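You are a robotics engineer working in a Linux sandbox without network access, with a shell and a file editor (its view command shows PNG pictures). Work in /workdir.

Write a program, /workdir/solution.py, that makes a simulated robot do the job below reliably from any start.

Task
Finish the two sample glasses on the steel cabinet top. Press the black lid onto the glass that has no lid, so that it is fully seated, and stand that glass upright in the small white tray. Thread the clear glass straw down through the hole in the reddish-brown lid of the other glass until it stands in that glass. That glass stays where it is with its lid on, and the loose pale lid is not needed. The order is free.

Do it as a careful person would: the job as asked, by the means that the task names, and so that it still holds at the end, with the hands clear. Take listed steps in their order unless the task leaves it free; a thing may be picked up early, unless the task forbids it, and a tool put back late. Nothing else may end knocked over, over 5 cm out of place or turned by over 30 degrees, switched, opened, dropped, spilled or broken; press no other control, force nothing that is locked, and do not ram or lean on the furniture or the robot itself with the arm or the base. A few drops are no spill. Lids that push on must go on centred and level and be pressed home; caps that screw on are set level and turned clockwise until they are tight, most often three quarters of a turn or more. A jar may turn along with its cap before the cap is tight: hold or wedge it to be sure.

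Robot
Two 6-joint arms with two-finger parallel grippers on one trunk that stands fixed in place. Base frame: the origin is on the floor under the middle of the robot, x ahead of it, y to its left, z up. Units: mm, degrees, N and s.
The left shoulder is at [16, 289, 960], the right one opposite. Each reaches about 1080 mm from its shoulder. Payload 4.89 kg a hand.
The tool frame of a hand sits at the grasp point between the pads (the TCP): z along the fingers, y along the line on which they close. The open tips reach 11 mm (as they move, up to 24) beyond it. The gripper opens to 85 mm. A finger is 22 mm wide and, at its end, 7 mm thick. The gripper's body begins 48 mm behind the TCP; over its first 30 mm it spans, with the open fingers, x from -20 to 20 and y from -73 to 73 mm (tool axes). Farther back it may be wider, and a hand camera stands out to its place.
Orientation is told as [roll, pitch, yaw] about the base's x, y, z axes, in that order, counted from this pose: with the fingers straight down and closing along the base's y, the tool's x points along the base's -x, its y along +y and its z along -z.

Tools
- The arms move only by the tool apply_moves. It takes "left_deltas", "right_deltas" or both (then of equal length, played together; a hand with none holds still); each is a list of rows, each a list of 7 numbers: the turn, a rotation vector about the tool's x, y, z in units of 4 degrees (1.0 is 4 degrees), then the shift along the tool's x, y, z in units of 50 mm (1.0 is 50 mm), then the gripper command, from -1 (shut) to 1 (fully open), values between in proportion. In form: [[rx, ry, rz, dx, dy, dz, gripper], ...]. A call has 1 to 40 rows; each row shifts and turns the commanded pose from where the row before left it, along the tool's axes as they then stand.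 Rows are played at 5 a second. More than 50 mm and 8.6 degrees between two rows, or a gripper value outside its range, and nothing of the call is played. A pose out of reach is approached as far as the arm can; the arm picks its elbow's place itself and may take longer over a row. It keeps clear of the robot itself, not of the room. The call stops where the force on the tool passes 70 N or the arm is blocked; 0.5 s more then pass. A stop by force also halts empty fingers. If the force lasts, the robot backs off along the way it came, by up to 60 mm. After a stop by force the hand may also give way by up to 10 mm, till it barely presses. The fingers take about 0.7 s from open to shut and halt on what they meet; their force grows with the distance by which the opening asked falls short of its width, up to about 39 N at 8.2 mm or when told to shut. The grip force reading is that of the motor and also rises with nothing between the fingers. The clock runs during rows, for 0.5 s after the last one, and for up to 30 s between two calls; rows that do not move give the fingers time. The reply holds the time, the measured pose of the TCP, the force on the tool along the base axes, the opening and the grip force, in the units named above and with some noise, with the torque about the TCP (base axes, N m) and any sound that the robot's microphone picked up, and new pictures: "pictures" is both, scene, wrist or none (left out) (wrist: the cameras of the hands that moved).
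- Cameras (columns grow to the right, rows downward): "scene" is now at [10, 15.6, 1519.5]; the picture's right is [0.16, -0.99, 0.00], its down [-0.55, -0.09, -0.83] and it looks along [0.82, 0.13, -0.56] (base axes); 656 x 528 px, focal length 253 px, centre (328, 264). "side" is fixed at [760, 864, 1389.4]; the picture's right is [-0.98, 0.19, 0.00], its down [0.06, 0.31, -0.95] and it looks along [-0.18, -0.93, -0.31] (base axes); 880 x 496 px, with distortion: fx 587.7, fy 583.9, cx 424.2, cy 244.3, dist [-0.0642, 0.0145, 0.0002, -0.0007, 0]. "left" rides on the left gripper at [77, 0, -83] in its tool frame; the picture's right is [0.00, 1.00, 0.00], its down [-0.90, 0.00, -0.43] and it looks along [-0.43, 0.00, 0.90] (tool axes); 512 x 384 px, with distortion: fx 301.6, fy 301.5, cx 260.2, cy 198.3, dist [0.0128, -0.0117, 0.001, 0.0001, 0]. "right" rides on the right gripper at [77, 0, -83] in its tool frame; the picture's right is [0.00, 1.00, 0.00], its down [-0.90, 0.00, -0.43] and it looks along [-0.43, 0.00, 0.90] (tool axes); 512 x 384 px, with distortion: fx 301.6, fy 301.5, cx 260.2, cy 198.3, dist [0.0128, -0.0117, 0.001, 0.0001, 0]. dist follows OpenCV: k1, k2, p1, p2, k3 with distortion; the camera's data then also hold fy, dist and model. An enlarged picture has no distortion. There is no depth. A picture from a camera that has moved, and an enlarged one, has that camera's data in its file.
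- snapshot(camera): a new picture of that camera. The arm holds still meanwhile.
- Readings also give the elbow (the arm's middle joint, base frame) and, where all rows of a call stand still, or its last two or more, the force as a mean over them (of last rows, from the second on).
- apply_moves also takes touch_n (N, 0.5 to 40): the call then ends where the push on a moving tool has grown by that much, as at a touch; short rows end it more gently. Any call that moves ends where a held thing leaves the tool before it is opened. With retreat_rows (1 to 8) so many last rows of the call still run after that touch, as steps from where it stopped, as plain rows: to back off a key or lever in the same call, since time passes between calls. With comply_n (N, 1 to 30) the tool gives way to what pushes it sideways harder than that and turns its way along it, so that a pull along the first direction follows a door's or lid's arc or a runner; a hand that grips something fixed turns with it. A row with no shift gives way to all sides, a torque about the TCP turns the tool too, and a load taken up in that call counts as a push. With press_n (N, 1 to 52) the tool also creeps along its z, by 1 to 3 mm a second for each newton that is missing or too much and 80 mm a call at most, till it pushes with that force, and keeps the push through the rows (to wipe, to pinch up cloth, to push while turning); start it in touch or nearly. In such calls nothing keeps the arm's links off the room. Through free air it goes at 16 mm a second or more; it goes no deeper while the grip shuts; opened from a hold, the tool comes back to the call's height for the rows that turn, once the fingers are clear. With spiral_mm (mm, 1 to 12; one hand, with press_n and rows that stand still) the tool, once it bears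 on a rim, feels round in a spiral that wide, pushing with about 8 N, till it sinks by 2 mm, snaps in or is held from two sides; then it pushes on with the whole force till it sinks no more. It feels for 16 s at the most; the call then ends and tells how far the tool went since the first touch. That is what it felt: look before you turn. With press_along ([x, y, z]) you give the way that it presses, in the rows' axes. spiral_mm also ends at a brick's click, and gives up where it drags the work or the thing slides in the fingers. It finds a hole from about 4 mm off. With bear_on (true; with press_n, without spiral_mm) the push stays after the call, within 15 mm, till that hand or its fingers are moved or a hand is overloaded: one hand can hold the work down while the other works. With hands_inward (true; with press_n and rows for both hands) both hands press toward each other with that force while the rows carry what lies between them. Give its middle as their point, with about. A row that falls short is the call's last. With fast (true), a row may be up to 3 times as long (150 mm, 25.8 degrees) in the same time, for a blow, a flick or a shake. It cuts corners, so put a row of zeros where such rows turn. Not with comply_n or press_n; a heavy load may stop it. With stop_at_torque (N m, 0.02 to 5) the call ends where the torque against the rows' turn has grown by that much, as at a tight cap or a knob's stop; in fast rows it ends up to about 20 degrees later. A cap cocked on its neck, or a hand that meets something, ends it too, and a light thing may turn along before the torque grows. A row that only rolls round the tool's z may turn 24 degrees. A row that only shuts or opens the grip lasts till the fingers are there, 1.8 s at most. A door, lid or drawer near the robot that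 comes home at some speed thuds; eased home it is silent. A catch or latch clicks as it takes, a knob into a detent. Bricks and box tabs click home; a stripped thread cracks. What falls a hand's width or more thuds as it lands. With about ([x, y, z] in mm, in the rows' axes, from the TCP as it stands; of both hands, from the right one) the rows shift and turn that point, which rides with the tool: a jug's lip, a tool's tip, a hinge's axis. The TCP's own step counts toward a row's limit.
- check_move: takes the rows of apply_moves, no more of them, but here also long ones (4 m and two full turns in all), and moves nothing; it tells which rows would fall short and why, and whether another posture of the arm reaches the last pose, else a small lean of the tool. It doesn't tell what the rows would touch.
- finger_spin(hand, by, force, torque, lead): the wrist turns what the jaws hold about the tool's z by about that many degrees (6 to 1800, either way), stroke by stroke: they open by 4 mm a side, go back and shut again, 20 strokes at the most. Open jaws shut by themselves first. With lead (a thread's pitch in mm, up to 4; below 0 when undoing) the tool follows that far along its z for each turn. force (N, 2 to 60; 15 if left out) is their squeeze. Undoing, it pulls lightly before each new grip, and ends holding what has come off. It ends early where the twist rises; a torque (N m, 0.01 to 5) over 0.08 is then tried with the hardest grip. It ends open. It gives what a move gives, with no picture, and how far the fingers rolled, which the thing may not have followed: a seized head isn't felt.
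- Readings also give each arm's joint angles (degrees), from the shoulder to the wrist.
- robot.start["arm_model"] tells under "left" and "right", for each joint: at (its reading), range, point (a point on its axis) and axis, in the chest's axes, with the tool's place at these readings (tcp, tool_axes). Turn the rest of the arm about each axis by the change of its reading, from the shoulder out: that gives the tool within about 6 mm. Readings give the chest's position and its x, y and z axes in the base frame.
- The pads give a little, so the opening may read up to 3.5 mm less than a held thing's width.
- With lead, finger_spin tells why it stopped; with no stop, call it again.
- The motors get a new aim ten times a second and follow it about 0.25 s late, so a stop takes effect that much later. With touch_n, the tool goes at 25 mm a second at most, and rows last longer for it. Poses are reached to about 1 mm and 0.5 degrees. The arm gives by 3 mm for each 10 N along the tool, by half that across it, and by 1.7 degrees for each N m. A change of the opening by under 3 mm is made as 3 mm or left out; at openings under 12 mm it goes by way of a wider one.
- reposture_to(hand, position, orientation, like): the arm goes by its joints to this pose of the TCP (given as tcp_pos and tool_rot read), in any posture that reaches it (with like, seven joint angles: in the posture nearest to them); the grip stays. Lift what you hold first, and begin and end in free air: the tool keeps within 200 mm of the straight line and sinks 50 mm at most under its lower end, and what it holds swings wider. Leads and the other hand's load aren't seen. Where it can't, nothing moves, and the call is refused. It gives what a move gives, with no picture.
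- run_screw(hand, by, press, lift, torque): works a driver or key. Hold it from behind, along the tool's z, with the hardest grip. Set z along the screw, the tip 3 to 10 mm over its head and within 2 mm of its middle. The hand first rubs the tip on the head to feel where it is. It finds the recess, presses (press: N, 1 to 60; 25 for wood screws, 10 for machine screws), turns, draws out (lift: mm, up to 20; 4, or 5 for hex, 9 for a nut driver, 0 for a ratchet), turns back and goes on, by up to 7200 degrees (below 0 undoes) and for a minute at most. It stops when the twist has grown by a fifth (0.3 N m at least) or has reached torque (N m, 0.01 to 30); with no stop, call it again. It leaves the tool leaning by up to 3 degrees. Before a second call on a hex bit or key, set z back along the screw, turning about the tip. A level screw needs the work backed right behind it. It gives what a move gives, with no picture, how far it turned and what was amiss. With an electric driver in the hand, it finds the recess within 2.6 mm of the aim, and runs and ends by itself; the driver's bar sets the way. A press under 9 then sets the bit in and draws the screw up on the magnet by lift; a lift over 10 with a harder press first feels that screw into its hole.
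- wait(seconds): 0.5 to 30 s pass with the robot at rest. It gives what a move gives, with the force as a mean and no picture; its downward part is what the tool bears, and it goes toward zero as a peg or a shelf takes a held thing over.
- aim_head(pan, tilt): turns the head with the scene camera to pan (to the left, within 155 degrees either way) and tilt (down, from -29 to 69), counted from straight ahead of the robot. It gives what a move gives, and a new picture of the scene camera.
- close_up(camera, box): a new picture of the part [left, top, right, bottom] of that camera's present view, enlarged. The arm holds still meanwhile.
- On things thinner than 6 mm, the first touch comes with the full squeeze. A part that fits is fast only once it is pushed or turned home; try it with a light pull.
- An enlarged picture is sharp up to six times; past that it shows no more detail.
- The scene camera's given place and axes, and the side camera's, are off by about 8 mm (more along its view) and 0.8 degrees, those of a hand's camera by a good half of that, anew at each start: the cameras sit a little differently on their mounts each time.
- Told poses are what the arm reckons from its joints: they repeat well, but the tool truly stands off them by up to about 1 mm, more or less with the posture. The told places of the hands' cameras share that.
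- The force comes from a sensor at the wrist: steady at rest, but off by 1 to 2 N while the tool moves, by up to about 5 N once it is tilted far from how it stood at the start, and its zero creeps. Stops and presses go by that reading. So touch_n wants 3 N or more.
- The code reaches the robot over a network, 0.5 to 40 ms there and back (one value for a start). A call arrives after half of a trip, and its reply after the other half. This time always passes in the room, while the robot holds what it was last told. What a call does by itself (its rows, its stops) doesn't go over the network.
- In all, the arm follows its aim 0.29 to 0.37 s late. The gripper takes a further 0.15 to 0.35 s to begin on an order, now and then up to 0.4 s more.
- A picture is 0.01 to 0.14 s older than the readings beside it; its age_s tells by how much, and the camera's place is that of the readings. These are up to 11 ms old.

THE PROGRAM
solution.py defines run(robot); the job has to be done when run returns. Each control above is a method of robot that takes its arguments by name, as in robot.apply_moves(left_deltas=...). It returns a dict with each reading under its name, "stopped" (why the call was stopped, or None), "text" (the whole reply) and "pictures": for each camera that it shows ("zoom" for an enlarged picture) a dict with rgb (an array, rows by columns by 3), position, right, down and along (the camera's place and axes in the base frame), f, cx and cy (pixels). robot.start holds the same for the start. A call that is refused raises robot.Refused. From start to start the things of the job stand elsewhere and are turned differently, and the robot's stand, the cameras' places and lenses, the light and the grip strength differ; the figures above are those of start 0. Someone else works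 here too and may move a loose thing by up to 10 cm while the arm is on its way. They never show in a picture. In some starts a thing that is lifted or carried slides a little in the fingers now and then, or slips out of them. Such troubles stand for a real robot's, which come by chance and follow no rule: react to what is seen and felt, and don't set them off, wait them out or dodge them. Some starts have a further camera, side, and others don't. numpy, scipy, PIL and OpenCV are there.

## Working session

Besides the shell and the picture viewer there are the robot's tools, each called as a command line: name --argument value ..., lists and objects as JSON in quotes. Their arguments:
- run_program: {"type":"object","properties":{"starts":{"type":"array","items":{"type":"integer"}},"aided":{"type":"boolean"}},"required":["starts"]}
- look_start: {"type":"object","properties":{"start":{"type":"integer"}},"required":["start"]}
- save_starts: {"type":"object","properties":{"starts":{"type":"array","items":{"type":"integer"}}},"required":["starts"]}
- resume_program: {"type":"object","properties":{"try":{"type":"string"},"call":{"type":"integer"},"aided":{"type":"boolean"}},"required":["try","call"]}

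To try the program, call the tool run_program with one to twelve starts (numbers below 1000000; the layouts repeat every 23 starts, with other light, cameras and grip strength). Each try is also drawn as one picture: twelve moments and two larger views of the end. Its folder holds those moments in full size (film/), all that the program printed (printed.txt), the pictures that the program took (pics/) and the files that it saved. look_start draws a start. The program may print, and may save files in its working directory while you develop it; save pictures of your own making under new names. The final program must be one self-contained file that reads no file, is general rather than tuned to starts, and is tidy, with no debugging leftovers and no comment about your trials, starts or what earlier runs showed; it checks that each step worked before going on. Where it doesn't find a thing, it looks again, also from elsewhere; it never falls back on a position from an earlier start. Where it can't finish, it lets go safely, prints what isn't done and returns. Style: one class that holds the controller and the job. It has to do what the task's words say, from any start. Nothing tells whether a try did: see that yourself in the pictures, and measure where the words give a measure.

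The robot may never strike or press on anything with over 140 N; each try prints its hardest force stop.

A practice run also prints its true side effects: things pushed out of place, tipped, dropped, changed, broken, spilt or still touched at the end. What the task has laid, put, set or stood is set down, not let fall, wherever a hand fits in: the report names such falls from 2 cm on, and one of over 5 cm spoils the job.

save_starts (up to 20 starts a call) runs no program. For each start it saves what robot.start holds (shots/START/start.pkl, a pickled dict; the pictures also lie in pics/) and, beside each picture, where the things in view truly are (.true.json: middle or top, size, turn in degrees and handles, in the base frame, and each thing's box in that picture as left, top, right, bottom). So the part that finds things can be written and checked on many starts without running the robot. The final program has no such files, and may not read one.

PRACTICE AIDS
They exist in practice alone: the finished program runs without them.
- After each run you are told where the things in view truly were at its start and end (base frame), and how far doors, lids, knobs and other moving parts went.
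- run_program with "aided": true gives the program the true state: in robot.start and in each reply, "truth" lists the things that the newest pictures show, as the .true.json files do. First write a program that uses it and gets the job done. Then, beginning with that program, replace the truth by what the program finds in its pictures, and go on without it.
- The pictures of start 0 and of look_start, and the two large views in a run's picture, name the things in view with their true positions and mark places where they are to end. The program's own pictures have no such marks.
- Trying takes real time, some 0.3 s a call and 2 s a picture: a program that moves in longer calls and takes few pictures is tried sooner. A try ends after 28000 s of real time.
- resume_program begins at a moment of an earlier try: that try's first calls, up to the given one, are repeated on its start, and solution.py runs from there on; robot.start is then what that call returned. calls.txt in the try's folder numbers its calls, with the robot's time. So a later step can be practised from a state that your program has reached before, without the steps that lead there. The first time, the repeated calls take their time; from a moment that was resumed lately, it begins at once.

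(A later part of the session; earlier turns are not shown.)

```bash
cd /workdir; for r in 025_start54 025_start31 026_start54 030_start54 028_start8; do d=runs/$r; echo == $d $(wc -l < $d/calls.txt); cat $d/printed.txt | cut -c1-200 | tail -32; done; ls runs/026_start54
```

```text
== runs/025_start54 64
1073 0 [599.6, 50.7, 1072.0] [0.1, 0.0, 0.1] [-0.5, 0.4, -2.4] [-0.02, -0.04, 0.01] 1021.8 [] [([600.0, 51.0, 985.0], 0), ([600.0, 51.0, 1058.0], 0)]
1075 0 [599.6, 50.7, 1073.4] [0.1, -0.1, 0.1] [-0.3, -0.2, -5.5] [0.02, 0.01, 0.02] 1023.0 [] [([600.0, 51.0, 986.0], 0), ([600.0, 51.0, 1059.0], 0)]
1077 0 [599.7, 50.8, 1076.1] [0.1, 0.0, 0.1] [0.1, 0.0, -4.0] [-0.01, 0.06, 0.01] 1021.8 ['heard: pop'] [([600.0, 51.0, 985.0], 0), ([600.0, 51.0, 1062.0], 0)]
1078 0 [599.8, 50.9, 1076.9] [0.1, 0.0, 0.1] [0.1, -0.3, -4.1] [0.03, 0.07, 0.01] 1021.9 [] [([600.0, 51.0, 985.0], 0), ([600.0, 51.0, 1063.0], 0)]
1079 0 [599.7, 50.9, 1077.7] [0.1, 0.0, 0.1] [0.2, -0.2, -4.4] [0.03, 0.08, 0.0] 1021.9 [] [([600.0, 51.0, 985.0], 0), ([600.0, 51.0, 1064.0], 0)]
1080 0 [599.6, 50.8, 1078.4] [0.1, 0.0, 0.1] [0.0, 0.1, -4.5] [-0.02, 0.06, 0.01] 1022.1 [] [([600.0, 51.0, 986.0], 0), ([600.0, 51.0, 1065.0], 0)]
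1078.5 1 [599.7, 50.7, 1078.3] [1.1, 0.1, 0.1] [0.2, -0.1, -0.5] [-0.02, 0.02, 0.0] 1021.4 [] [([600.0, 51.0, 985.0], 0), ([600.0, 51.0, 1064.0], 1)]
1078.5 2 [599.7, 50.4, 1078.2] [2.1, 0.1, 0.1] [0.4, 0.0, -0.9] [-0.1, 0.05, -0.01] 1021.4 [] [([600.0, 51.0, 985.0], 0), ([600.0, 51.0, 1064.0], 2)]
1078.5 3 [599.8, 50.1, 1078.3] [3.1, 0.2, 0.1] [0.1, -0.3, -0.5] [-0.08, 0.0, 0.01] 1021.4 [] [([600.0, 51.0, 985.0], 0), ([600.0, 51.0, 1064.0], 3)]
1078.5 4 [599.7, 49.4, 1078.1] [4.0, 0.0, 0.1] [0.5, 0.7, -0.4] [-0.08, 0.04, 0.01] 1021.4 [] [([600.0, 51.0, 985.0], 0), ([600.0, 50.0, 1064.0], 4)]
1078.5 6 [599.8, 49.0, 1078.2] [6.0, 0.2, 0.1] [0.4, 0.3, 0.2] [0.0, 0.02, 0.0] 1021.4 [] [([600.0, 51.0, 985.0], 0), ([600.0, 50.0, 1064.0], 6)]
1078.5 8 [599.6, 48.2, 1078.4] [8.0, 0.0, 0.1] [0.2, 0.5, 0.2] [-0.04, 0.0, 0.0] 1021.4 [] [([600.0, 51.0, 985.0], 0), ([600.0, 50.0, 1064.0], 8)]
1078.5 10 [599.6, 47.7, 1078.5] [10.0, 0.1, 0.1] [0.6, 0.9, 0.6] [-0.04, -0.02, 0.01] 1021.4 [] [([600.0, 51.0, 985.0], 0), ([600.0, 50.0, 1065.0], 10)]
1078.5 6 [599.7, 49.0, 1079.0] [6.0, -0.1, 0.1] [-0.4, 0.3, 0.4] [0.02, -0.02, 0.0] 1021.4 [] [([600.0, 51.0, 985.0], 0), ([600.0, 50.0, 1065.0], 6)]
1078.5 3 [599.7, 49.5, 1079.2] [3.2, 0.1, 0.1] [-0.3, 1.1, 2.1] [-0.03, 0.03, 0.0] 1021.4 [] [([600.0, 51.0, 985.0], 0), ([600.0, 50.0, 1065.0], 3)]
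1078.5 0 [599.6, 50.9, 1080.2] [0.1, -0.3, 0.0] [-0.1, 0.0, 4.6] [0.11, -0.01, 0.0] 1021.4 [] [([600.0, 51.0, 985.0], 0), ([600.0, 51.0, 1066.0], 1)]
1076 0 [599.4, 50.9, 1079.8] [0.2, -0.4, 0.0] [-0.4, 0.1, 8.1] [0.17, -0.05, 0.0] 1021.4 [] [([600.0, 51.0, 985.0], 0), ([600.0, 51.0, 1066.0], 2)]
1074 0 [599.2, 50.9, 1078.8] [0.3, -0.4, 0.1] [-1.5, -0.2, 11.2] [0.27, -0.07, 0.02] 1021.4 [] [([600.0, 51.0, 985.0], 0), ([600.0, 51.0, 1065.0], 4)]
1072 0 [599.0, 50.7, 1077.4] [-0.5, -0.4, 0.0] [-0.9, 1.6, 11.7] [-0.23, 0.04, -0.03] 1021.4 [] [([600.0, 51.0, 985.0], 0), ([600.0, 50.0, 1064.0], 7)]
== runs/025_start31 91
1073 0 [600.0, 50.5, 1072.2] [0.1, 0.0, 0.0] [-0.3, 0.4, -2.1] [-0.03, -0.03, 0.01] 1022.3 [] [([601.0, 50.0, 985.0], 0), ([601.0, 50.0, 1058.0], 0)]
1075 0 [600.0, 50.3, 1073.5] [0.1, 0.0, 0.0] [-0.3, 0.0, -5.7] [0.0, 0.02, 0.01] 1023.8 [] [([601.0, 50.0, 987.0], 0), ([601.0, 50.0, 1059.0], 0)]
1077 0 [600.1, 50.3, 1076.0] [0.1, 0.0, 0.0] [-0.2, 0.1, -3.0] [-0.01, 0.01, 0.01] 1022.3 [] [([601.0, 50.0, 985.0], 0), ([601.0, 50.0, 1062.0], 0)]
1079 0 [600.2, 50.4, 1078.0] [0.1, 0.0, 0.0] [-0.1, -0.2, -4.4] [0.02, 0.04, 0.0] 1023.2 [] [([601.0, 50.0, 986.0], 0), ([601.0, 50.0, 1064.0], 0)]
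1081 0 [599.9, 50.1, 1079.6] [0.1, 0.0, 0.0] [0.1, 0.2, -4.5] [-0.02, 0.07, 0.0] 1023.2 [] [([601.0, 50.0, 986.0], 0), ([601.0, 50.0, 1065.0], 0)]
1083 0 [600.4, 50.3, 1083.0] [0.0, -0.1, 0.0] [0.1, -0.3, -0.9] [0.05, 0.03, 0.0] 1022.1 [] [([601.0, 50.0, 985.0], 0), ([601.0, 50.0, 1069.0], 0)]
1085 0 [600.1, 50.0, 1085.2] [0.1, 0.0, 0.0] [0.2, 0.5, -0.6] [-0.06, 0.03, 0.0] 1022.1 [] [([601.0, 50.0, 985.0], 0), ([601.0, 50.0, 1071.0], 0)]
1087 0 [600.3, 50.2, 1087.0] [0.1, 0.0, 0.0] [0.0, -0.2, -0.7] [0.04, 0.0, 0.0] 1022.1 [] [([601.0, 50.0, 985.0], 0), ([601.0, 50.0, 1073.0], 0)]
1089 0 [600.2, 50.2, 1088.9] [0.1, 0.0, 0.0] [-0.5, 0.2, -0.8] [-0.02, -0.06, 0.01] 1022.1 [] [([601.0, 50.0, 985.0], 0), ([601.0, 50.0, 1075.0], 0)]
1091 0 [600.0, 50.1, 1090.9] [0.1, 0.0, 0.0] [0.1, -0.1, -0.7] [0.02, 0.02, 0.0] 1022.1 [] [([601.0, 50.0, 985.0], 0), ([601.0, 50.0, 1077.0], 0)]
1093 0 [600.2, 50.2, 1093.0] [0.1, 0.0, 0.0] [-0.6, 0.1, -0.3] [-0.01, -0.09, -0.01] 1022.1 [] [([601.0, 50.0, 985.0], 0), ([601.0, 50.0, 1079.0], 0)]
1095 0 [600.1, 50.2, 1095.0] [0.1, 0.0, 0.0] [0.0, -0.3, -0.5] [0.06, 0.01, -0.01] 1022.1 [] [([601.0, 50.0, 985.0], 0), ([601.0, 50.0, 1081.0], 0)]
1078 0 [600.3, 50.2, 1080.6] [0.0, -0.1, 0.0] [-0.3, 0.3, 5.0] [0.09, 0.02, 0.05] 1022.1 [] [([601.0, 50.0, 985.0], 0), ([601.0, 50.0, 1067.0], 0)]
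1079 0 [600.3, 50.2, 1080.6] [0.1, -0.1, 0.0] [-0.2, 0.3, 5.0] [-0.1, 0.07, 0.0] 1022.1 [] [([601.0, 50.0, 985.0], 0), ([601.0, 50.0, 1067.0], 0)]
1080 0 [600.3, 50.3, 1080.6] [0.1, -0.1, 0.0] [-0.2, 0.3, 3.3] [0.02, 0.0, 0.02] 1022.1 [] [([601.0, 50.0, 985.0], 0), ([601.0, 50.0, 1067.0], 0)]
1078.5 1 [600.2, 50.2, 1080.2] [0.8, -0.1, 0.0] [-0.9, -0.3, 4.4] [-0.02, -0.03, 0.0] 1022.1 [] [([601.0, 50.0, 985.0], 0), ([601.0, 50.0, 1066.0], 2)]
1078.5 2 [599.8, 50.1, 1080.0] [1.8, -0.1, 0.0] [0.0, 0.0, 3.5] [-0.02, -0.1, 0.01] 1022.1 [] [([601.0, 50.0, 985.0], 0), ([601.0, 50.0, 1066.0], 4)]
1078.5 3 [599.5, 49.9, 1079.6] [2.8, 0.0, 0.0] [-0.7, 0.2, 3.4] [0.01, -0.02, 0.02] 1022.1 [] [([601.0, 50.0, 985.0], 0), ([601.0, 50.0, 1065.0], 6)]
1078.5 4 [599.8, 49.3, 1079.4] [3.9, 0.0, 0.0] [-2.6, 1.1, 3.7] [-0.09, -0.02, 0.02] 1022.2 [] [([601.0, 50.0, 985.0], 0), ([601.0, 50.0, 1065.0], 8)]
1078.5 6 [599.6, 48.9, 1079.1] [5.7, 0.1, 0.1] [-3.2, -0.1, 2.7] [-0.07, -0.06, 0.03] 1022.2 [] [([601.0, 50.0, 985.0], 0), ([601.0, 50.0, 1065.0], 11)]
1078.5 8 [599.2, 48.0, 1079.5] [7.8, -0.1, 0.2] [-3.1, -0.1, 3.1] [0.01, -0.01, 0.03] 1022.2 [] [([601.0, 50.0, 985.0], 0), ([601.0, 50.0, 1066.0], 13)]
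1078.5 10 [599.7, 47.9, 1080.1] [9.9, 0.2, 0.2] [-2.4, 0.8, 3.8] [-0.05, 0.1, 0.01] 1022.2 [] [([601.0, 50.0, 985.0], 0), ([601.0, 50.0, 1066.0], 14)]
1078.5 6 [600.1, 48.8, 1078.9] [6.2, 0.3, 0.1] [-2.2, 0.8, 1.8] [0.02, 0.02, -0.01] 1022.2 [] [([601.0, 50.0, 985.0], 0), ([601.0, 50.0, 1065.0], 12)]
1078.5 3 [599.5, 49.6, 1079.5] [3.3, -0.1, 0.1] [-0.7, -0.3, 2.0] [0.15, -0.05, 0.01] 1022.2 [] [([601.0, 50.0, 985.0], 0), ([601.0, 50.0, 1065.0], 11)]
1078.5 0 [600.0, 50.1, 1080.5] [0.3, -0.2, 0.1] [-0.2, 0.1, 2.5] [0.09, 0.02, 0.03] 1022.2 [] [([601.0, 50.0, 985.0], 0), ([601.0, 50.0, 1066.0], 11)]
1076 0 [600.0, 50.1, 1080.4] [0.4, -0.3, 0.1] [-0.9, -0.9, 7.5] [0.22, -0.05, 0.03] 1022.2 [] [([601.0, 50.0, 985.0], 0), ([601.0, 50.0, 1066.0], 11)]
1074 0 [599.9, 50.2, 1079.7] [0.3, -0.4, 0.1] [-0.8, -1.0, 10.6] [0.17, -0.01, 0.06] 1022.2 [] [([601.0, 50.0, 985.0], 0), ([601.0, 50.0, 1066.0], 11)]
1072 0 [599.9, 49.9, 1079.2] [0.1, -0.4, 0.1] [-1.9, -0.4, 13.1] [0.09, -0.09, 0.04] 1022.1 [] [([601.0, 50.0, 985.0], 0), ([602.0, 50.0, 1066.0], 12)]
== runs/026_start54 85
[ 599.8   48.  1078.4] [ 600.     48.87 1078.23]
1078.5 10 -2 [ 599.76   50.41 1057.34] [10.2, 0.1, 0.1] [1.0, 3.0, 0.9] [0.04, 0.02, 0.02] [596.0, 46.0, 1021.5] [] [([600.0, 50.0, 985.0], 0), ([600.0, 49.0, 1065.0], 10)]
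1078.5 10 -4 [ 599.56   49.24 1057.35] [10.3, 0.1, 0.1] [2.0, 5.7, 1.4] [0.09, 0.05, 0.03] [596.2, 44.9, 1021.6] [] [([600.0, 49.0, 985.0], 0), ([600.0, 48.0, 1065.0], 10)]
1078.5 8 -4 [ 600.03   48.7  1057.23] [8.3, -0.1, 0.2] [0.3, 6.3, 1.5] [0.1, -0.05, 0.02] [596.7, 44.5, 1021.5] [] [([600.0, 49.0, 985.0], 0), ([600.0, 48.0, 1065.0], 8)]
1078.5 6 -4 [ 599.96   48.68 1057.12] [6.1, 0.1, 0.1] [-0.2, 5.9, 0.7] [0.1, 0.04, 0.02] [596.7, 44.5, 1021.6] [] [([600.0, 49.0, 985.0], 0), ([600.0, 48.0, 1065.0], 6)]
1078.5 4 -4 [ 599.73   48.96 1057.17] [4.7, -0.1, 0.2] [0.4, 5.4, 1.1] [0.14, 0.02, 0.01] [596.6, 44.8, 1021.5] [] [([600.0, 49.0, 985.0], 0), ([600.0, 48.0, 1065.0], 5)]
1078.5 3 -4 [ 599.9    48.45 1057.54] [3.6, 0.0, 0.1] [-0.2, 6.5, 1.2] [0.22, 0.0, 0.02] [596.7, 44.4, 1021.5] [] [([600.0, 48.0, 985.0], 0), ([601.0, 48.0, 1065.0], 4)]
1078.5 2 -4 [ 599.71   48.58 1057.92] [2.6, -0.3, 0.1] [0.0, 6.0, 3.9] [0.23, -0.01, -0.01] [596.5, 44.6, 1021.5] [] [([600.0, 49.0, 985.0], 0), ([600.0, 48.0, 1065.0], 3)]
1078.5 1 -4 [ 599.4    48.23 1057.31] [1.4, 0.0, 0.2] [1.2, 6.2, 1.7] [0.11, 0.03, 0.0] [596.3, 44.4, 1021.5] [] [([600.0, 49.0, 985.0], 0), ([600.0, 48.0, 1065.0], 1)]
1078.5 0 -4 [ 599.34   48.38 1056.9 ] [0.2, -0.1, 0.0] [1.3, 6.5, 0.3] [0.03, 0.04, 0.0] [596.4, 44.6, 1021.6] [] [([600.0, 49.0, 985.0], 0), ([600.0, 48.0, 1064.0], 0)]
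1078.5 -1 -4 [ 599.58   48.25 1056.6 ] [-0.4, -0.2, 0.1] [0.1, 6.1, 0.5] [0.14, 0.06, -0.01] [596.6, 44.5, 1021.6] [] [([600.0, 49.0, 985.0], 0), ([600.0, 48.0, 1064.0], 1)]
1076 0 -2 [ 599.77   49.48 1055.6 ] [0.2, -0.2, 0.2] [0.0, 2.9, 2.8] [0.02, 0.05, 0.0] [596.6, 45.4, 1021.5] [] [([600.0, 49.0, 985.0], 0), ([600.0, 49.0, 1063.0], 0)]
1074 0 -2 [ 599.67   49.38 1054.5 ] [0.2, -0.2, 0.2] [0.6, 3.5, 3.4] [0.02, 0.07, 0.0] [596.6, 45.3, 1021.5] [] [([600.0, 49.0, 985.0], 0), ([600.0, 49.0, 1062.0], 1)]
1072 0 -2 [ 599.87   49.28 1053.  ] [0.2, -0.2, 0.2] [-0.2, 3.2, 3.8] [0.07, 0.05, -0.01] [596.6, 45.3, 1021.5] [] [([600.0, 49.0, 985.0], 0), ([600.0, 49.0, 1060.0], 1)]
== runs/030_start54 149
1078 6 -4 [-0.08 -2.34 -1.77] [6.3, 0.2, 0.1] [-0.6, 6.0, 1.5] [0.09, 0.12, 0.0] []
1078 4 -4 [ 0.07 -2.18 -2.03] [4.6, -0.2, 0.2] [-0.4, 5.8, 1.3] [0.22, 0.0, 0.0] []
1078 2 -4 [-0.47 -2.15 -1.17] [2.8, -0.1, 0.2] [0.8, 5.7, 3.6] [0.31, -0.04, 0.01] []
1078 1 -4 [-0.4  -2.36 -0.79] [1.7, 0.0, 0.0] [-0.4, 6.9, 4.4] [0.27, 0.06, 0.01] []
1078 0 -4 [-0.36 -2.15 -1.3 ] [0.4, -0.1, 0.1] [-1.2, 5.3, 2.6] [0.04, 0.05, 0.02] []
1076 0 -2 [-0.43 -1.39 -2.2 ] [0.3, -0.2, 0.1] [-0.6, 2.7, 4.9] [0.07, 0.03, 0.01] []
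1078.5 10 -4 [-0.31 -1.56 -1.65] [10.3, 0.0, 0.2] [-1.1, 6.6, 3.0] [0.09, -0.05, 0.02] []
up 5
1083.5 10 -4 [-0.59 -1.72 -0.05] [10.4, 0.2, 0.3] [0.0, 5.6, -4.6] [0.16, 0.02, 0.05] []
1077.5 10 -4 [-0.12 -1.99 -1.16] [10.2, 0.0, 0.3] [-0.6, 6.7, 4.7] [0.06, 0.01, 0.05] []
1078 8 -4 [-0.11 -2.02 -1.96] [8.5, 0.0, 0.1] [-0.2, 6.7, 3.0] [0.1, -0.03, 0.03] []
1078 6 -4 [-0.03 -2.5  -2.47] [6.4, -0.2, 0.2] [-1.1, 6.7, 2.1] [0.06, 0.03, 0.01] []
1078 4 -4 [-0.53 -2.11 -1.93] [4.5, -0.2, 0.0] [-0.1, 6.0, 1.8] [0.24, -0.02, 0.03] []
1078 2 -4 [-0.15 -2.19 -1.58] [2.7, -0.4, 0.1] [-0.6, 6.4, 4.1] [0.36, 0.03, 0.02] []
1078 1 -4 [-0.16 -2.06 -1.19] [1.7, -0.1, 0.1] [-0.6, 5.4, 3.5] [0.27, 0.03, 0.02] []
1078 0 -4 [-0.14 -2.69 -1.5 ] [0.3, 0.1, 0.2] [-0.4, 6.7, 2.0] [0.11, 0.11, 0.0] []
1076 0 -2 [-0.3  -1.56 -2.1 ] [0.1, 0.0, 0.2] [-0.5, 3.4, 5.1] [0.06, 0.03, 0.01] []
1078.5 10 -4 [-0.39 -1.87 -1.57] [10.0, 0.2, 0.2] [-0.8, 7.2, 3.0] [0.03, -0.02, 0.02] []
up 12
1082 10 2 [-0.84  2.42  1.21] [9.7, 0.1, 0.1] [0.5, 0.0, 1.2] [-0.05, 0.04, 0.02] []
1090.5 10 2 [-1.14  2.32  9.51] [9.7, 0.1, 0.1] [0.1, 0.2, -0.6] [-0.01, 0.0, 0.01] []
1082 10 2 [-0.74  2.52  1.31] [9.7, 0.1, 0.1] [0.2, 0.3, 1.0] [-0.09, -0.03, 0.03] []
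1082 10 -4 [-0.48 -2.37  1.63] [10.0, 0.2, 0.1] [-0.8, 6.1, 1.6] [0.09, -0.02, -0.01] []
1077.5 10 -4 [-0.55 -2.47 -0.07] [10.0, 0.1, 0.2] [-0.4, 7.1, 7.6] [0.1, 0.03, 0.02] []
1078 8 -4 [-0.25 -2.1  -0.27] [8.3, 0.1, 0.2] [0.1, 6.1, 6.9] [0.15, 0.2, 0.05] []
1078 6 -4 [-0.07 -2.54 -0.47] [6.3, -0.1, 0.1] [-1.1, 7.1, 4.7] [0.15, 0.08, 0.02] []
1078 4 -4 [-0.03 -2.51 -0.33] [4.5, -0.2, 0.2] [0.2, 6.4, 6.5] [0.24, -0.07, 0.02] []
1078 2 -4 [-0.07 -2.75 -0.07] [2.8, -0.1, 0.2] [1.2, 6.7, 7.3] [0.33, 0.03, 0.03] []
1078 1 -4 [-0.36 -2.7   0.11] [1.6, -0.1, 0.2] [-0.6, 7.1, 7.7] [0.29, -0.07, 0.01] []
1078 0 -4 [-0.43 -2.61  0.3 ] [0.5, -0.2, 0.1] [0.6, 6.6, 6.2] [0.27, -0.09, 0.04] []
1076 0 -2 [ 0.24 -1.69  0.2 ] [0.3, -0.1, 0.2] [1.0, 4.1, 9.8] [0.15, 0.11, 0.08] []
1078.5 10 -4 [-0.49 -1.93 -1.17] [10.1, 0.2, 0.2] [1.4, 7.0, 2.7] [0.11, 0.07, 0.02] []
== runs/028_start8 118
15 10 4 [-0.11  3.84 15.03] [10.1, 0.0, 0.1] [0.2, -0.3, -0.4] [0.01, 0.06, -0.01] [597.0, 46.8, 1022.2] [] [([601.0, 50.0, 985.0], 0), ([601.0, 53.0, 1082.0], 10)]
2 10 4 [0.39 3.64 3.03] [10.1, 0.0, 0.1] [0.5, -0.4, -0.4] [0.04, 0.08, -0.01] [597.1, 46.8, 1022.2] [] [([601.0, 50.0, 985.0], 0), ([601.0, 53.0, 1069.0], 10)]
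2 10 1 [-0.21  1.14  2.53] [10.1, 0.0, 0.1] [0.0, -0.1, -1.3] [0.02, 0.02, -0.01] [597.1, 46.8, 1022.2] [] [([601.0, 50.0, 985.0], 0), ([600.0, 50.0, 1069.0], 10)]
2 10 -2 [ 0.13 -0.79  2.64] [10.3, -0.1, 0.1] [0.3, 3.3, -0.5] [0.06, 0.06, -0.01] [597.3, 45.8, 1022.2] [] [([601.0, 50.0, 985.0], 0), ([601.0, 48.0, 1069.0], 10)]
2 10 -4 [ 0.22 -2.05  2.75] [10.4, -0.1, 0.2] [0.2, 6.2, 0.0] [0.1, 0.04, -0.02] [597.3, 44.8, 1022.3] [] [([601.0, 49.0, 985.0], 0), ([601.0, 47.0, 1069.0], 10)]
1 10 -4 [ 0.59 -2.15  2.65] [10.4, 0.0, 0.2] [-0.8, 6.8, 1.7] [0.05, 0.09, -0.01] [597.6, 44.6, 1022.4] [] [([601.0, 48.0, 985.0], 0), ([601.0, 47.0, 1069.0], 10)]
0 10 -4 [ 0.22 -2.29  2.34] [10.3, -0.1, 0.2] [0.0, 7.3, 4.0] [-0.01, 0.06, -0.01] [597.3, 44.5, 1022.4] [] [([601.0, 48.0, 985.0], 1), ([601.0, 46.0, 1069.0], 10)]
-1 10 -4 [ 0.42 -1.69  0.84] [10.3, -0.1, 0.2] [-1.1, 6.1, 3.1] [0.02, -0.01, -0.02] [597.4, 44.7, 1022.4] [] [([601.0, 49.0, 985.0], 0), ([601.0, 47.0, 1067.0], 10)]
-2 10 -4 [ 0.42 -1.99  0.64] [10.3, -0.1, 0.2] [-0.8, 6.6, 3.4] [0.07, 0.04, -0.01] [597.4, 44.5, 1022.4] [] [([601.0, 48.0, 985.0], 1), ([601.0, 47.0, 1067.0], 10)]
-3 10 -4 [ 0.02 -2.09 -0.06] [10.3, -0.1, 0.2] [0.2, 6.6, 4.3] [0.08, -0.01, -0.03] [597.2, 44.4, 1022.5] [] [([601.0, 48.0, 985.0], 1), ([600.0, 47.0, 1066.0], 10)]
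-4 10 -4 [ 0.02 -2.03 -0.76] [10.2, -0.1, 0.2] [-1.1, 7.0, 5.3] [0.04, -0.03, -0.05] [597.4, 44.3, 1022.5] [] [([601.0, 48.0, 985.0], 1), ([601.0, 47.0, 1066.0], 10)]
-5 10 -4 [-0.01 -1.89 -1.26] [10.3, 0.0, 0.2] [-1.2, 7.4, 6.1] [0.09, 0.08, -0.02] [597.3, 44.4, 1022.5] [] [([601.0, 48.0, 985.0], 1), ([601.0, 47.0, 1065.0], 10)]
-6 10 -4 [ 0.29 -1.65 -1.25] [10.4, 0.0, 0.2] [-1.6, 7.5, 8.0] [0.12, 0.09, -0.03] [597.4, 44.5, 1022.5] [] [([601.0, 48.0, 985.0], 1), ([601.0, 47.0, 1065.0], 10)]
-4 8 -4 [ 0.28 -1.85 -1.37] [8.5, -0.2, -0.2] [-0.6, 7.0, 3.6] [0.21, 0.0, 0.01] [597.4, 44.5, 1022.4] [] [([601.0, 48.0, 985.0], 0), ([601.0, 47.0, 1065.0], 8)]
-4 6 -4 [ 0.2  -1.85 -1.16] [6.6, 0.0, -0.1] [0.1, 6.3, 4.5] [0.28, 0.0, 0.01] [597.4, 44.5, 1022.4] [] [([601.0, 48.0, 985.0], 0), ([601.0, 47.0, 1065.0], 7)]
-4 4 -4 [ 0.37 -1.97 -0.74] [4.4, -0.2, 0.0] [-1.5, 6.2, 4.7] [0.24, 0.08, -0.01] [597.4, 44.6, 1022.3] [] [([601.0, 48.0, 985.0], 0), ([601.0, 48.0, 1066.0], 4)]
-4 3 -4 [ 0.13 -2.24 -0.46] [3.4, -0.1, 0.1] [0.3, 7.0, 4.5] [0.27, -0.04, 0.02] [597.3, 44.3, 1022.4] [] [([601.0, 48.0, 985.0], 0), ([601.0, 47.0, 1066.0], 3)]
-4 2 -4 [ 0.41 -2.11 -0.38] [2.4, -0.3, 0.1] [-1.6, 6.7, 6.6] [0.41, -0.11, -0.03] [597.5, 44.4, 1022.3] [] [([601.0, 48.0, 985.0], 0), ([601.0, 48.0, 1066.0], 2)]
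-4 1 -4 [ 0.74 -2.08 -0.19] [1.4, -0.1, 0.2] [-1.7, 6.1, 6.6] [0.4, -0.15, -0.02] [597.6, 44.5, 1022.3] [] [([601.0, 48.0, 985.0], 0), ([601.0, 48.0, 1066.0], 1)]
-4 0 -4 [ 0.45 -2.15  0.  ] [0.4, -0.4, 0.2] [-0.9, 6.3, 5.7] [0.35, -0.19, 0.02] [597.4, 44.5, 1022.3] [] [([601.0, 48.0, 985.0], 0), ([601.0, 48.0, 1067.0], 0)]
-4 -1 -4 [ 0.27 -3.41 -0.1 ] [-1.1, -0.2, -0.2] [0.6, 2.1, 5.7] [-0.03, -0.03, 0.02] [596.9, 46.2, 1022.1] [] [([600.0, 50.0, 985.0], 0), ([601.0, 47.0, 1066.0], 1)]
-5 0 -1 [ 0.51 -2.49 -0.1 ] [-0.5, -0.3, -0.2] [-0.2, -1.6, 6.8] [-0.06, -0.14, -0.06] [596.8, 47.1, 1022.0] [] [([600.0, 51.0, 985.0], 0), ([601.0, 48.0, 1067.0], 1)]
-7 0 -1 [ 0.65 -2.42 -0.1 ] [-0.6, -0.4, -0.2] [-1.1, -0.8, 10.7] [-0.1, -0.14, -0.06] [596.9, 47.1, 1022.0] [] [([600.0, 51.0, 985.0], 0), ([601.0, 48.0, 1066.0], 1)]
-9 0 -1 [ 0.69 -2.42 -0.2 ] [-0.6, -0.5, -0.2] [-1.7, -0.5, 15.8] [-0.12, 0.01, -0.04] [596.9, 47.1, 1022.1] [] [([600.0, 51.0, 985.0], 0), ([601.0, 48.0, 1066.0], 1)]
calls.txt
film
film.png
pics
printed.txt
solution.py
```

```bash
cd /workdir; ls; cat dev/base.py; echo ------; cat dev/h1.py; echo ------; cat dev/e1.py
```

```text
dev
pics
runs
shots
solution.py
start0
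import numpy as np, cv2, pickle, time
from scipy.spatial.transform import Rotation as Rot
np.set_printoptions(precision=2,suppress=True,linewidth=160)
DOWN=np.diag([-1.,1,-1])
def rpy(a): return Rot.from_euler('xyz',a,degrees=True).as_matrix()@DOWN
def proj(p,P):
    d=np.asarray(P,float)-p['position']; x=d@p['right']; y=d@p['down']; z=d@p['along']
    x=x/z;y=y/z
    if 'dist' in p and p['dist'] is not None:
        k1,k2,p1,p2,k3=p['dist']; r=x*x+y*y; g=1+k1*r+k2*r*r+k3*r**3
        x,y=x*g+2*p1*x*y+p2*(r+2*x*x),y*g+p1*(r+2*y*y)+2*p2*x*y
    return np.stack([p['f']*x+p['cx'],p.get('fy',p['f'])*y+p['cy']],-1)
class B:
    def __init__(s,robot):
        s.r=robot; s.last=robot.start; s.g={'left':1.,'right':1.}; s.log=[]; s.pics=dict(robot.start['pictures'])
        s.truth={t['name']:t for t in robot.start.get('truth',[])} if not isinstance(robot.start.get('truth'),dict) else robot.start['truth']
    def call(s,name,**k):
        t=time.time(); r=getattr(s.r,name)(**k)
        if 'left_tcp_pos' in r: s.last=r
        s.log.append((name,k,r)); s.dt=time.time()-t
        s.pics.update(r.get('pictures') or {})
        return r
    def pose(s,h): return np.array(s.last[h+'_tcp_pos']),rpy(s.last[h+'_tool_rot'])
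    def rows(s,h,p,R,g=None,step=40,turn=7):
        p0,R0=s.pose(h); p=np.array(p,float)
        if g is not None: s.g[h]=g
        rv=Rot.from_matrix(R0.T@R).as_rotvec()
        n=int(max(1,np.ceil(np.linalg.norm(p-p0)/step),np.ceil(np.degrees(np.linalg.norm(rv))/turn)))
        out=[]
        for i in range(n):
            Ri=R0@Rot.from_rotvec(rv*i/n).as_matrix()
            out.append([*(np.degrees(rv)/n/4),*(Ri.T@(p-p0)/n/50),s.g[h]])
        return [[float(x) for x in r] for r in out]
    def go(s,h,p,R,g=None,step=40,turn=7,**k):
        rows=s.rows(h,p,R,g,step,turn)
        for i in range(0,len(rows),40):
            r=s.call('apply_moves',**{h+'_deltas':rows[i:i+40]},**k)
            if r['stopped']: break
        p1,R1=s.pose(h)
        print(h,'go',np.array(p,float),'err',p1-p,round(np.degrees(Rot.from_matrix(R1.T@R).magnitude()),2),'F',r[h+'_wrist_force'],'w',r[h+'_grip_width'],r[h+'_grip_force'],'stop',r['stopped'],'t',r['clock'],round(s.dt,1))
        return r
    def grip(s,h,g):
        s.g[h]=g
        r=s.call('apply_moves',**{h+'_deltas':[[0,0,0,0,0,0,g]]*3})
        print(h,'grip',g,r[h+'_grip_width'],r[h+'_grip_force'],r[h+'_wrist_force'])
        return r
    def zoom(s,cam,P,rad,fresh=True):
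        p=s.call('snapshot',camera=cam)['pictures'][cam] if fresh else s.pics[cam]
        c=proj(p,P); r=rad*p['f']/((np.array(P)-p['position'])@p['along'])
        H,W=p['rgb'].shape[:2]
        box=[max(0,c[0]-r*W/H),max(0,c[1]-r),min(W,c[0]+r*W/H),min(H,c[1]+r)]
        r=s.call('close_up',camera=cam,box=[int(b) for b in box]); z=r['pictures']['zoom']
        print('zoom',cam,np.array(box),z['rgb'].shape,z['f'],z['cx'],z['cy'],round(s.dt,1))
        return z
    def save(s): pickle.dump((s.r.start,s.log),open('log.pkl','wb'))
    def tr(s,*names):
        r=s.call('snapshot',camera='side')
        for t in r.get('truth',[]):
            if t['name'] in names: print('   TRUE',t['name'],t.get('centre'),'tilt',t.get('tilt'),'yaw',t.get('yaw'),t.get('foot_top_z'))
    def still(s,h,n=3,**k):
        r=s.call('apply_moves',**{h+'_deltas':[[0,0,0,0,0,0,s.g[h]]]*n},**k)
        print(h,'still',k,r[h+'_tcp_pos'],r[h+'_tool_rot'],'F',r[h+'_wrist_force'],r[h+'_wrist_torque'],'w',r[h+'_grip_width'],r[h+'_grip_force'],'stop',r['stopped'],'t',r['clock'],s.extra(r))
        return r
    def extra(s,r):
        return [l for l in r['text'].split('\n') if not l.startswith(('left_','right_','clock','chest','head','left joints','right joints'))]
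    def fine(s,h,p,R,tol=0.25,n=6):
        p=np.array(p,float)
        for i in range(n):
            rows=s.rows(h,p,R); r=s.call('apply_moves',**{h+'_deltas':rows})
            p1,R1=s.pose(h); e=np.degrees(Rot.from_matrix(R1.T@R).magnitude())
            print('  fine',p1-p,round(e,2))
            if np.linalg.norm((p1-p)[:2])<tol and e<0.3: break
class C(B):
    """tracks the commanded pose"""
    def __init__(s,robot):
        super().__init__(robot); s.cmd={h:B.pose(s,h) for h in ('left','right')}
    def sync(s,h): s.cmd[h]=B.pose(s,h)
    def path(s,h,poses,**k):
        p0,R0=s.cmd[h]; rows=[]
        for p,R in poses:
            rv=Rot.from_matrix(R0.T@R).as_rotvec()
            rows.append([float(x) for x in [*(np.degrees(rv)/4),*(R0.T@(p-p0)/50),s.g[h]]]); p0,R0=np.array(p,float),R
        r=s.call('apply_moves',**{h+'_deltas':rows},**k); s.cmd[h]=(p0,R0)
        p1,R1=s.pose(h)
        print(h,'path',p1,'err',p1-p0,round(np.degrees(Rot.from_matrix(R1.T@R0).magnitude()),2),'F',r[h+'_wrist_force'],r[h+'_wrist_torque'],'w',r[h+'_grip_width'],'stop',(r['stopped'] or '')[:60],'t',r['clock'])
        if r['stopped']: s.sync(h)
        return r
    def line(s,h,p,R,step=40,turn=7,about=np.zeros(3),**k):
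        p0,R0=s.cmd[h]; p=np.array(p,float)
        rv=Rot.from_matrix(R0.T@R).as_rotvec()
        n=int(max(1,np.ceil(np.linalg.norm(p-p0)/step),np.ceil(np.degrees(np.linalg.norm(rv))/turn)))
        a0,a1=p0+R0@about,p+R@about
        poses=[]
        for i in range(1,n+1):
            Ri=R0@Rot.from_rotvec(rv*i/n).as_matrix(); poses.append((a0+(a1-a0)*i/n-Ri@about,Ri))
        for i in range(0,n,40):
            r=s.path(h,poses[i:i+40],**k)
            if r['stopped']: break
        return r
    def t1(s,*names):
        r=s.call('snapshot',camera='left')
        return {t['name'][:5]:(t.get('centre'),t.get('tilt'),t.get('yaw')) for t in r.get('truth',[]) if t['name'] in names}
------
import io,contextlib
def run(robot):
    b=C(robot); b.g={'left':-1,'right':-1}
    G=np.array([447.5,127,0.]); a=np.array([0,0,27.])
    Rk=rpy([10,0,0]); b.cmd['left']=(G+[-0.5,-3,1061]-Rk@a,Rk)
    N=('black plastic lid','drinking glass')
    def q(f,*a,**k):
        with contextlib.redirect_stdout(io.StringIO()): return f(*a,**k)
    def mv(z,th=0,be=-90,push=0,yaw=0,pr=True,step=1):
        u=np.array([np.cos(np.radians(be)),np.sin(np.radians(be)),0])
        Rk=Rot.from_rotvec(np.cross([0,0,1],u)*np.radians(th)).as_matrix()@rpy([0,0,yaw])
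        r0=q(b.line,'left',G+[0,0.7,1059+z]+u*push-Rk@a,Rk,step=step,turn=1,about=a); r=q(b.still,'left',3)
        p,Rm=b.pose('left')
        if pr: print(z,th,be,push,yaw,p+Rm@a-G-[0,0,1059],r['left_tool_rot'],r['left_wrist_force'],r['left_wrist_torque'],b.extra(r0),r0['stopped'],list(b.t1(*N).values()))
        return r0
------
import io,contextlib
def run(robot):
    b=C(robot); b.g={'left':-1,'right':-1}
    G=np.array([600,50.5,0.]); R=rpy([0,0,0]); a=np.array([0,0,21.3])
    N=('dark bamboo lid','dark-lidded drinking glass')
    def q(f,*a,**k):
        with contextlib.redirect_stdout(io.StringIO()): return f(*a,**k)
    def show(tag,r0):
        r=q(b.still,'left',3); p,Rm=b.pose('left')
        t=list(b.t1(*N).values()); d=p+Rm@a-G-[0,0,1058.9]; rel=d[2]-(r['right_tcp_pos'][2]-1022.1)
        print(tag,d,'rel %.1f'%rel,r['left_tool_rot'],r['left_wrist_force'],r['left_wrist_torque'],b.extra(r0),b.extra(r),t[0][0][2],t[1])
        return rel
    def P(x,y,z,th=1,yaw=0):
        Rk=rpy([th,0,0])@Rot.from_euler('z',-yaw,degrees=True).as_matrix()
        return G+[x,y,1058.9+z]-Rk@a,Rk
    b.cmd['left']=(np.array([600,50,1079.]),R)
    def mv(tag,*p): return show(tag,q(b.line,'left',*P(*p),step=0.5,turn=1,about=a))
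    mv('start',0,0,-3,0)
    th=2
    mv('tilt',0,0,-3,th)
    z=0
    for goal in (-1.5,-0.8,-0.4,0.0,0.4):
        for i in range(14):
            z+=0.4
            if mv('up %.1f'%z,0,0,z,th)>goal: break
        d=mv('   down',0,0,-5,th); d=mv('   down',0,0,-7,th)
        if d>-1.5: return
        z=max(z-1.6,0)
```

```bash
cd /workdir; ls runs | tail -60 | tr '\n' ' '; echo; cat runs/027_start8/calls.txt | cut -c1-200; cat shots/0/pics/*scene*.true.json
```

```text
003_start0 004_start0 005_start0 006_start0 007_start0 008_start0 009_start0 010_start0 011_start0 012_start0 013_start0 014_start0 015_start0 016_start0 017_start0 018_start8 019_start8 020_start8 021_start8 022_start8 023_start0 024_start8 025_start31 025_start54 026_start54 027_start8 028_start8 029_start8 030_start54 031_start8 032_start8 033_start8 034_start8 035_start8 036_start8 037_start8 038_start8 039_start8 040_start8 041_start8 042_start8 043_start8 044_start8 045_start8 046_start8 047_start8 048_start8 049_start8 050_start8 051_start8 052_start8 053_start8 054_start8 
1 1.9 s apply_moves
2 3.9 s apply_moves
3 5.9 s apply_moves
4 7.5 s apply_moves
5 9.8 s apply_moves
6 11.6 s apply_moves
7 13.2 s apply_moves
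8 16.5 s apply_moves
9 17.9 s apply_moves
10 19.7 s apply_moves
11 22.0 s apply_moves
12 23.6 s apply_moves
13 25.0 s apply_moves
14 25.1 s snapshot
15 27.1 s apply_moves
16 28.5 s apply_moves
17 28.6 s snapshot
18 29.8 s apply_moves
19 31.2 s apply_moves
20 31.2 s snapshot
21 32.5 s apply_moves
22 33.9 s apply_moves
23 33.9 s snapshot
24 35.0 s apply_moves
25 36.4 s apply_moves
26 36.4 s snapshot
27 37.3 s apply_moves
28 38.7 s apply_moves
29 38.7 s snapshot
30 39.6 s apply_moves
31 41.0 s apply_moves
32 41.0 s snapshot
33 41.9 s apply_moves
34 43.3 s apply_moves
35 43.3 s snapshot
36 44.2 s apply_moves
37 45.6 s apply_moves
38 45.6 s snapshot
39 46.5 s apply_moves
40 47.9 s apply_moves
41 47.9 s snapshot
42 49.0 s apply_moves
43 50.4 s apply_moves
44 50.4 s snapshot
45 51.5 s apply_moves
46 52.9 s apply_moves
47 52.9 s snapshot
48 54.2 s apply_moves
49 55.6 s apply_moves
50 55.6 s snapshot
51 56.5 s apply_moves
52 57.9 s apply_moves
53 57.9 s snapshot
54 59.0 s apply_moves
55 60.4 s apply_moves
56 60.4 s snapshot
57 61.3 s apply_moves
58 62.7 s apply_moves
59 62.7 s snapshot
60 63.5 s apply_moves
61 65.0 s apply_moves
62 65.0 s snapshot
63 65.8 s apply_moves
64 67.3 s apply_moves
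65 67.3 s snapshot
66 68.7 s apply_moves
67 70.2 s apply_moves
68 70.2 s snapshot
69 71.2 s apply_moves
70 72.7 s apply_moves
71 72.7 s snapshot
72 73.7 s apply_moves
73 75.2 s apply_moves
74 75.2 s snapshot
75 76.2 s apply_moves
76 77.7 s apply_moves
77 77.7 s snapshot
78 78.7 s apply_moves
79 80.2 s apply_moves
80 80.2 s snapshot
81 81.2 s apply_moves
82 82.7 s apply_moves
83 82.7 s snapshot
84 83.7 s apply_moves
85 85.1 s apply_moves
86 85.2 s snapshot
87 86.2 s apply_moves
88 87.6 s apply_moves
89 87.7 s snapshot
90 88.7 s apply_moves
91 90.1 s apply_moves
92 90.2 s snapshot
93 90.2 s snapshot
94 90.2 s close_up
{"time_s": 0.0, "things": [{"name": "drinking glass", "centre": [620.0, 218.0, 985.0], "size": [72.0, 70.0, 148.0], "yaw": 93.0, "tilt": 0, "foot_top_z": [911.0, 1059.0], "box": [286, 266, 311, 314]}, {"name": "white weighing tray", "top": [831.0, 170.0, 913.0], "size": [116.0, 86.0], "yaw": -104.0}, {"name": "glass straw", "centre": [578.0, -61.0, 915.0], "size": [200.0, 8.0, 8.0], "yaw": 103.0, "tilt": 0, "foot_top_z": [911.0, 919.0], "box": [352, 322, 416, 328]}, {"name": "dark-lidded drinking glass", "centre": [711.0, -165.0, 985.0], "size": [72.0, 70.0, 148.0], "yaw": -178.0, "tilt": 0, "foot_top_z": [911.0, 1059.0], "box": [403, 265, 432, 306]}, {"name": "black plastic lid", "centre": [460.0, 35.0, 927.0], "size": [75.0, 75.0, 33.0], "yaw": -45.0, "tilt": 0, "foot_top_z": [911.0, 944.0], "box": [337, 335, 364, 363]}, {"name": "dark bamboo lid", "centre": [711.0, -165.0, 1058.0], "size": [70.0, 70.0, 15.0], "yaw": -178.0, "tilt": 0, "foot_top_z": [1050.0, 1065.0], "box": [410, 258, 433, 272]}]}
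```

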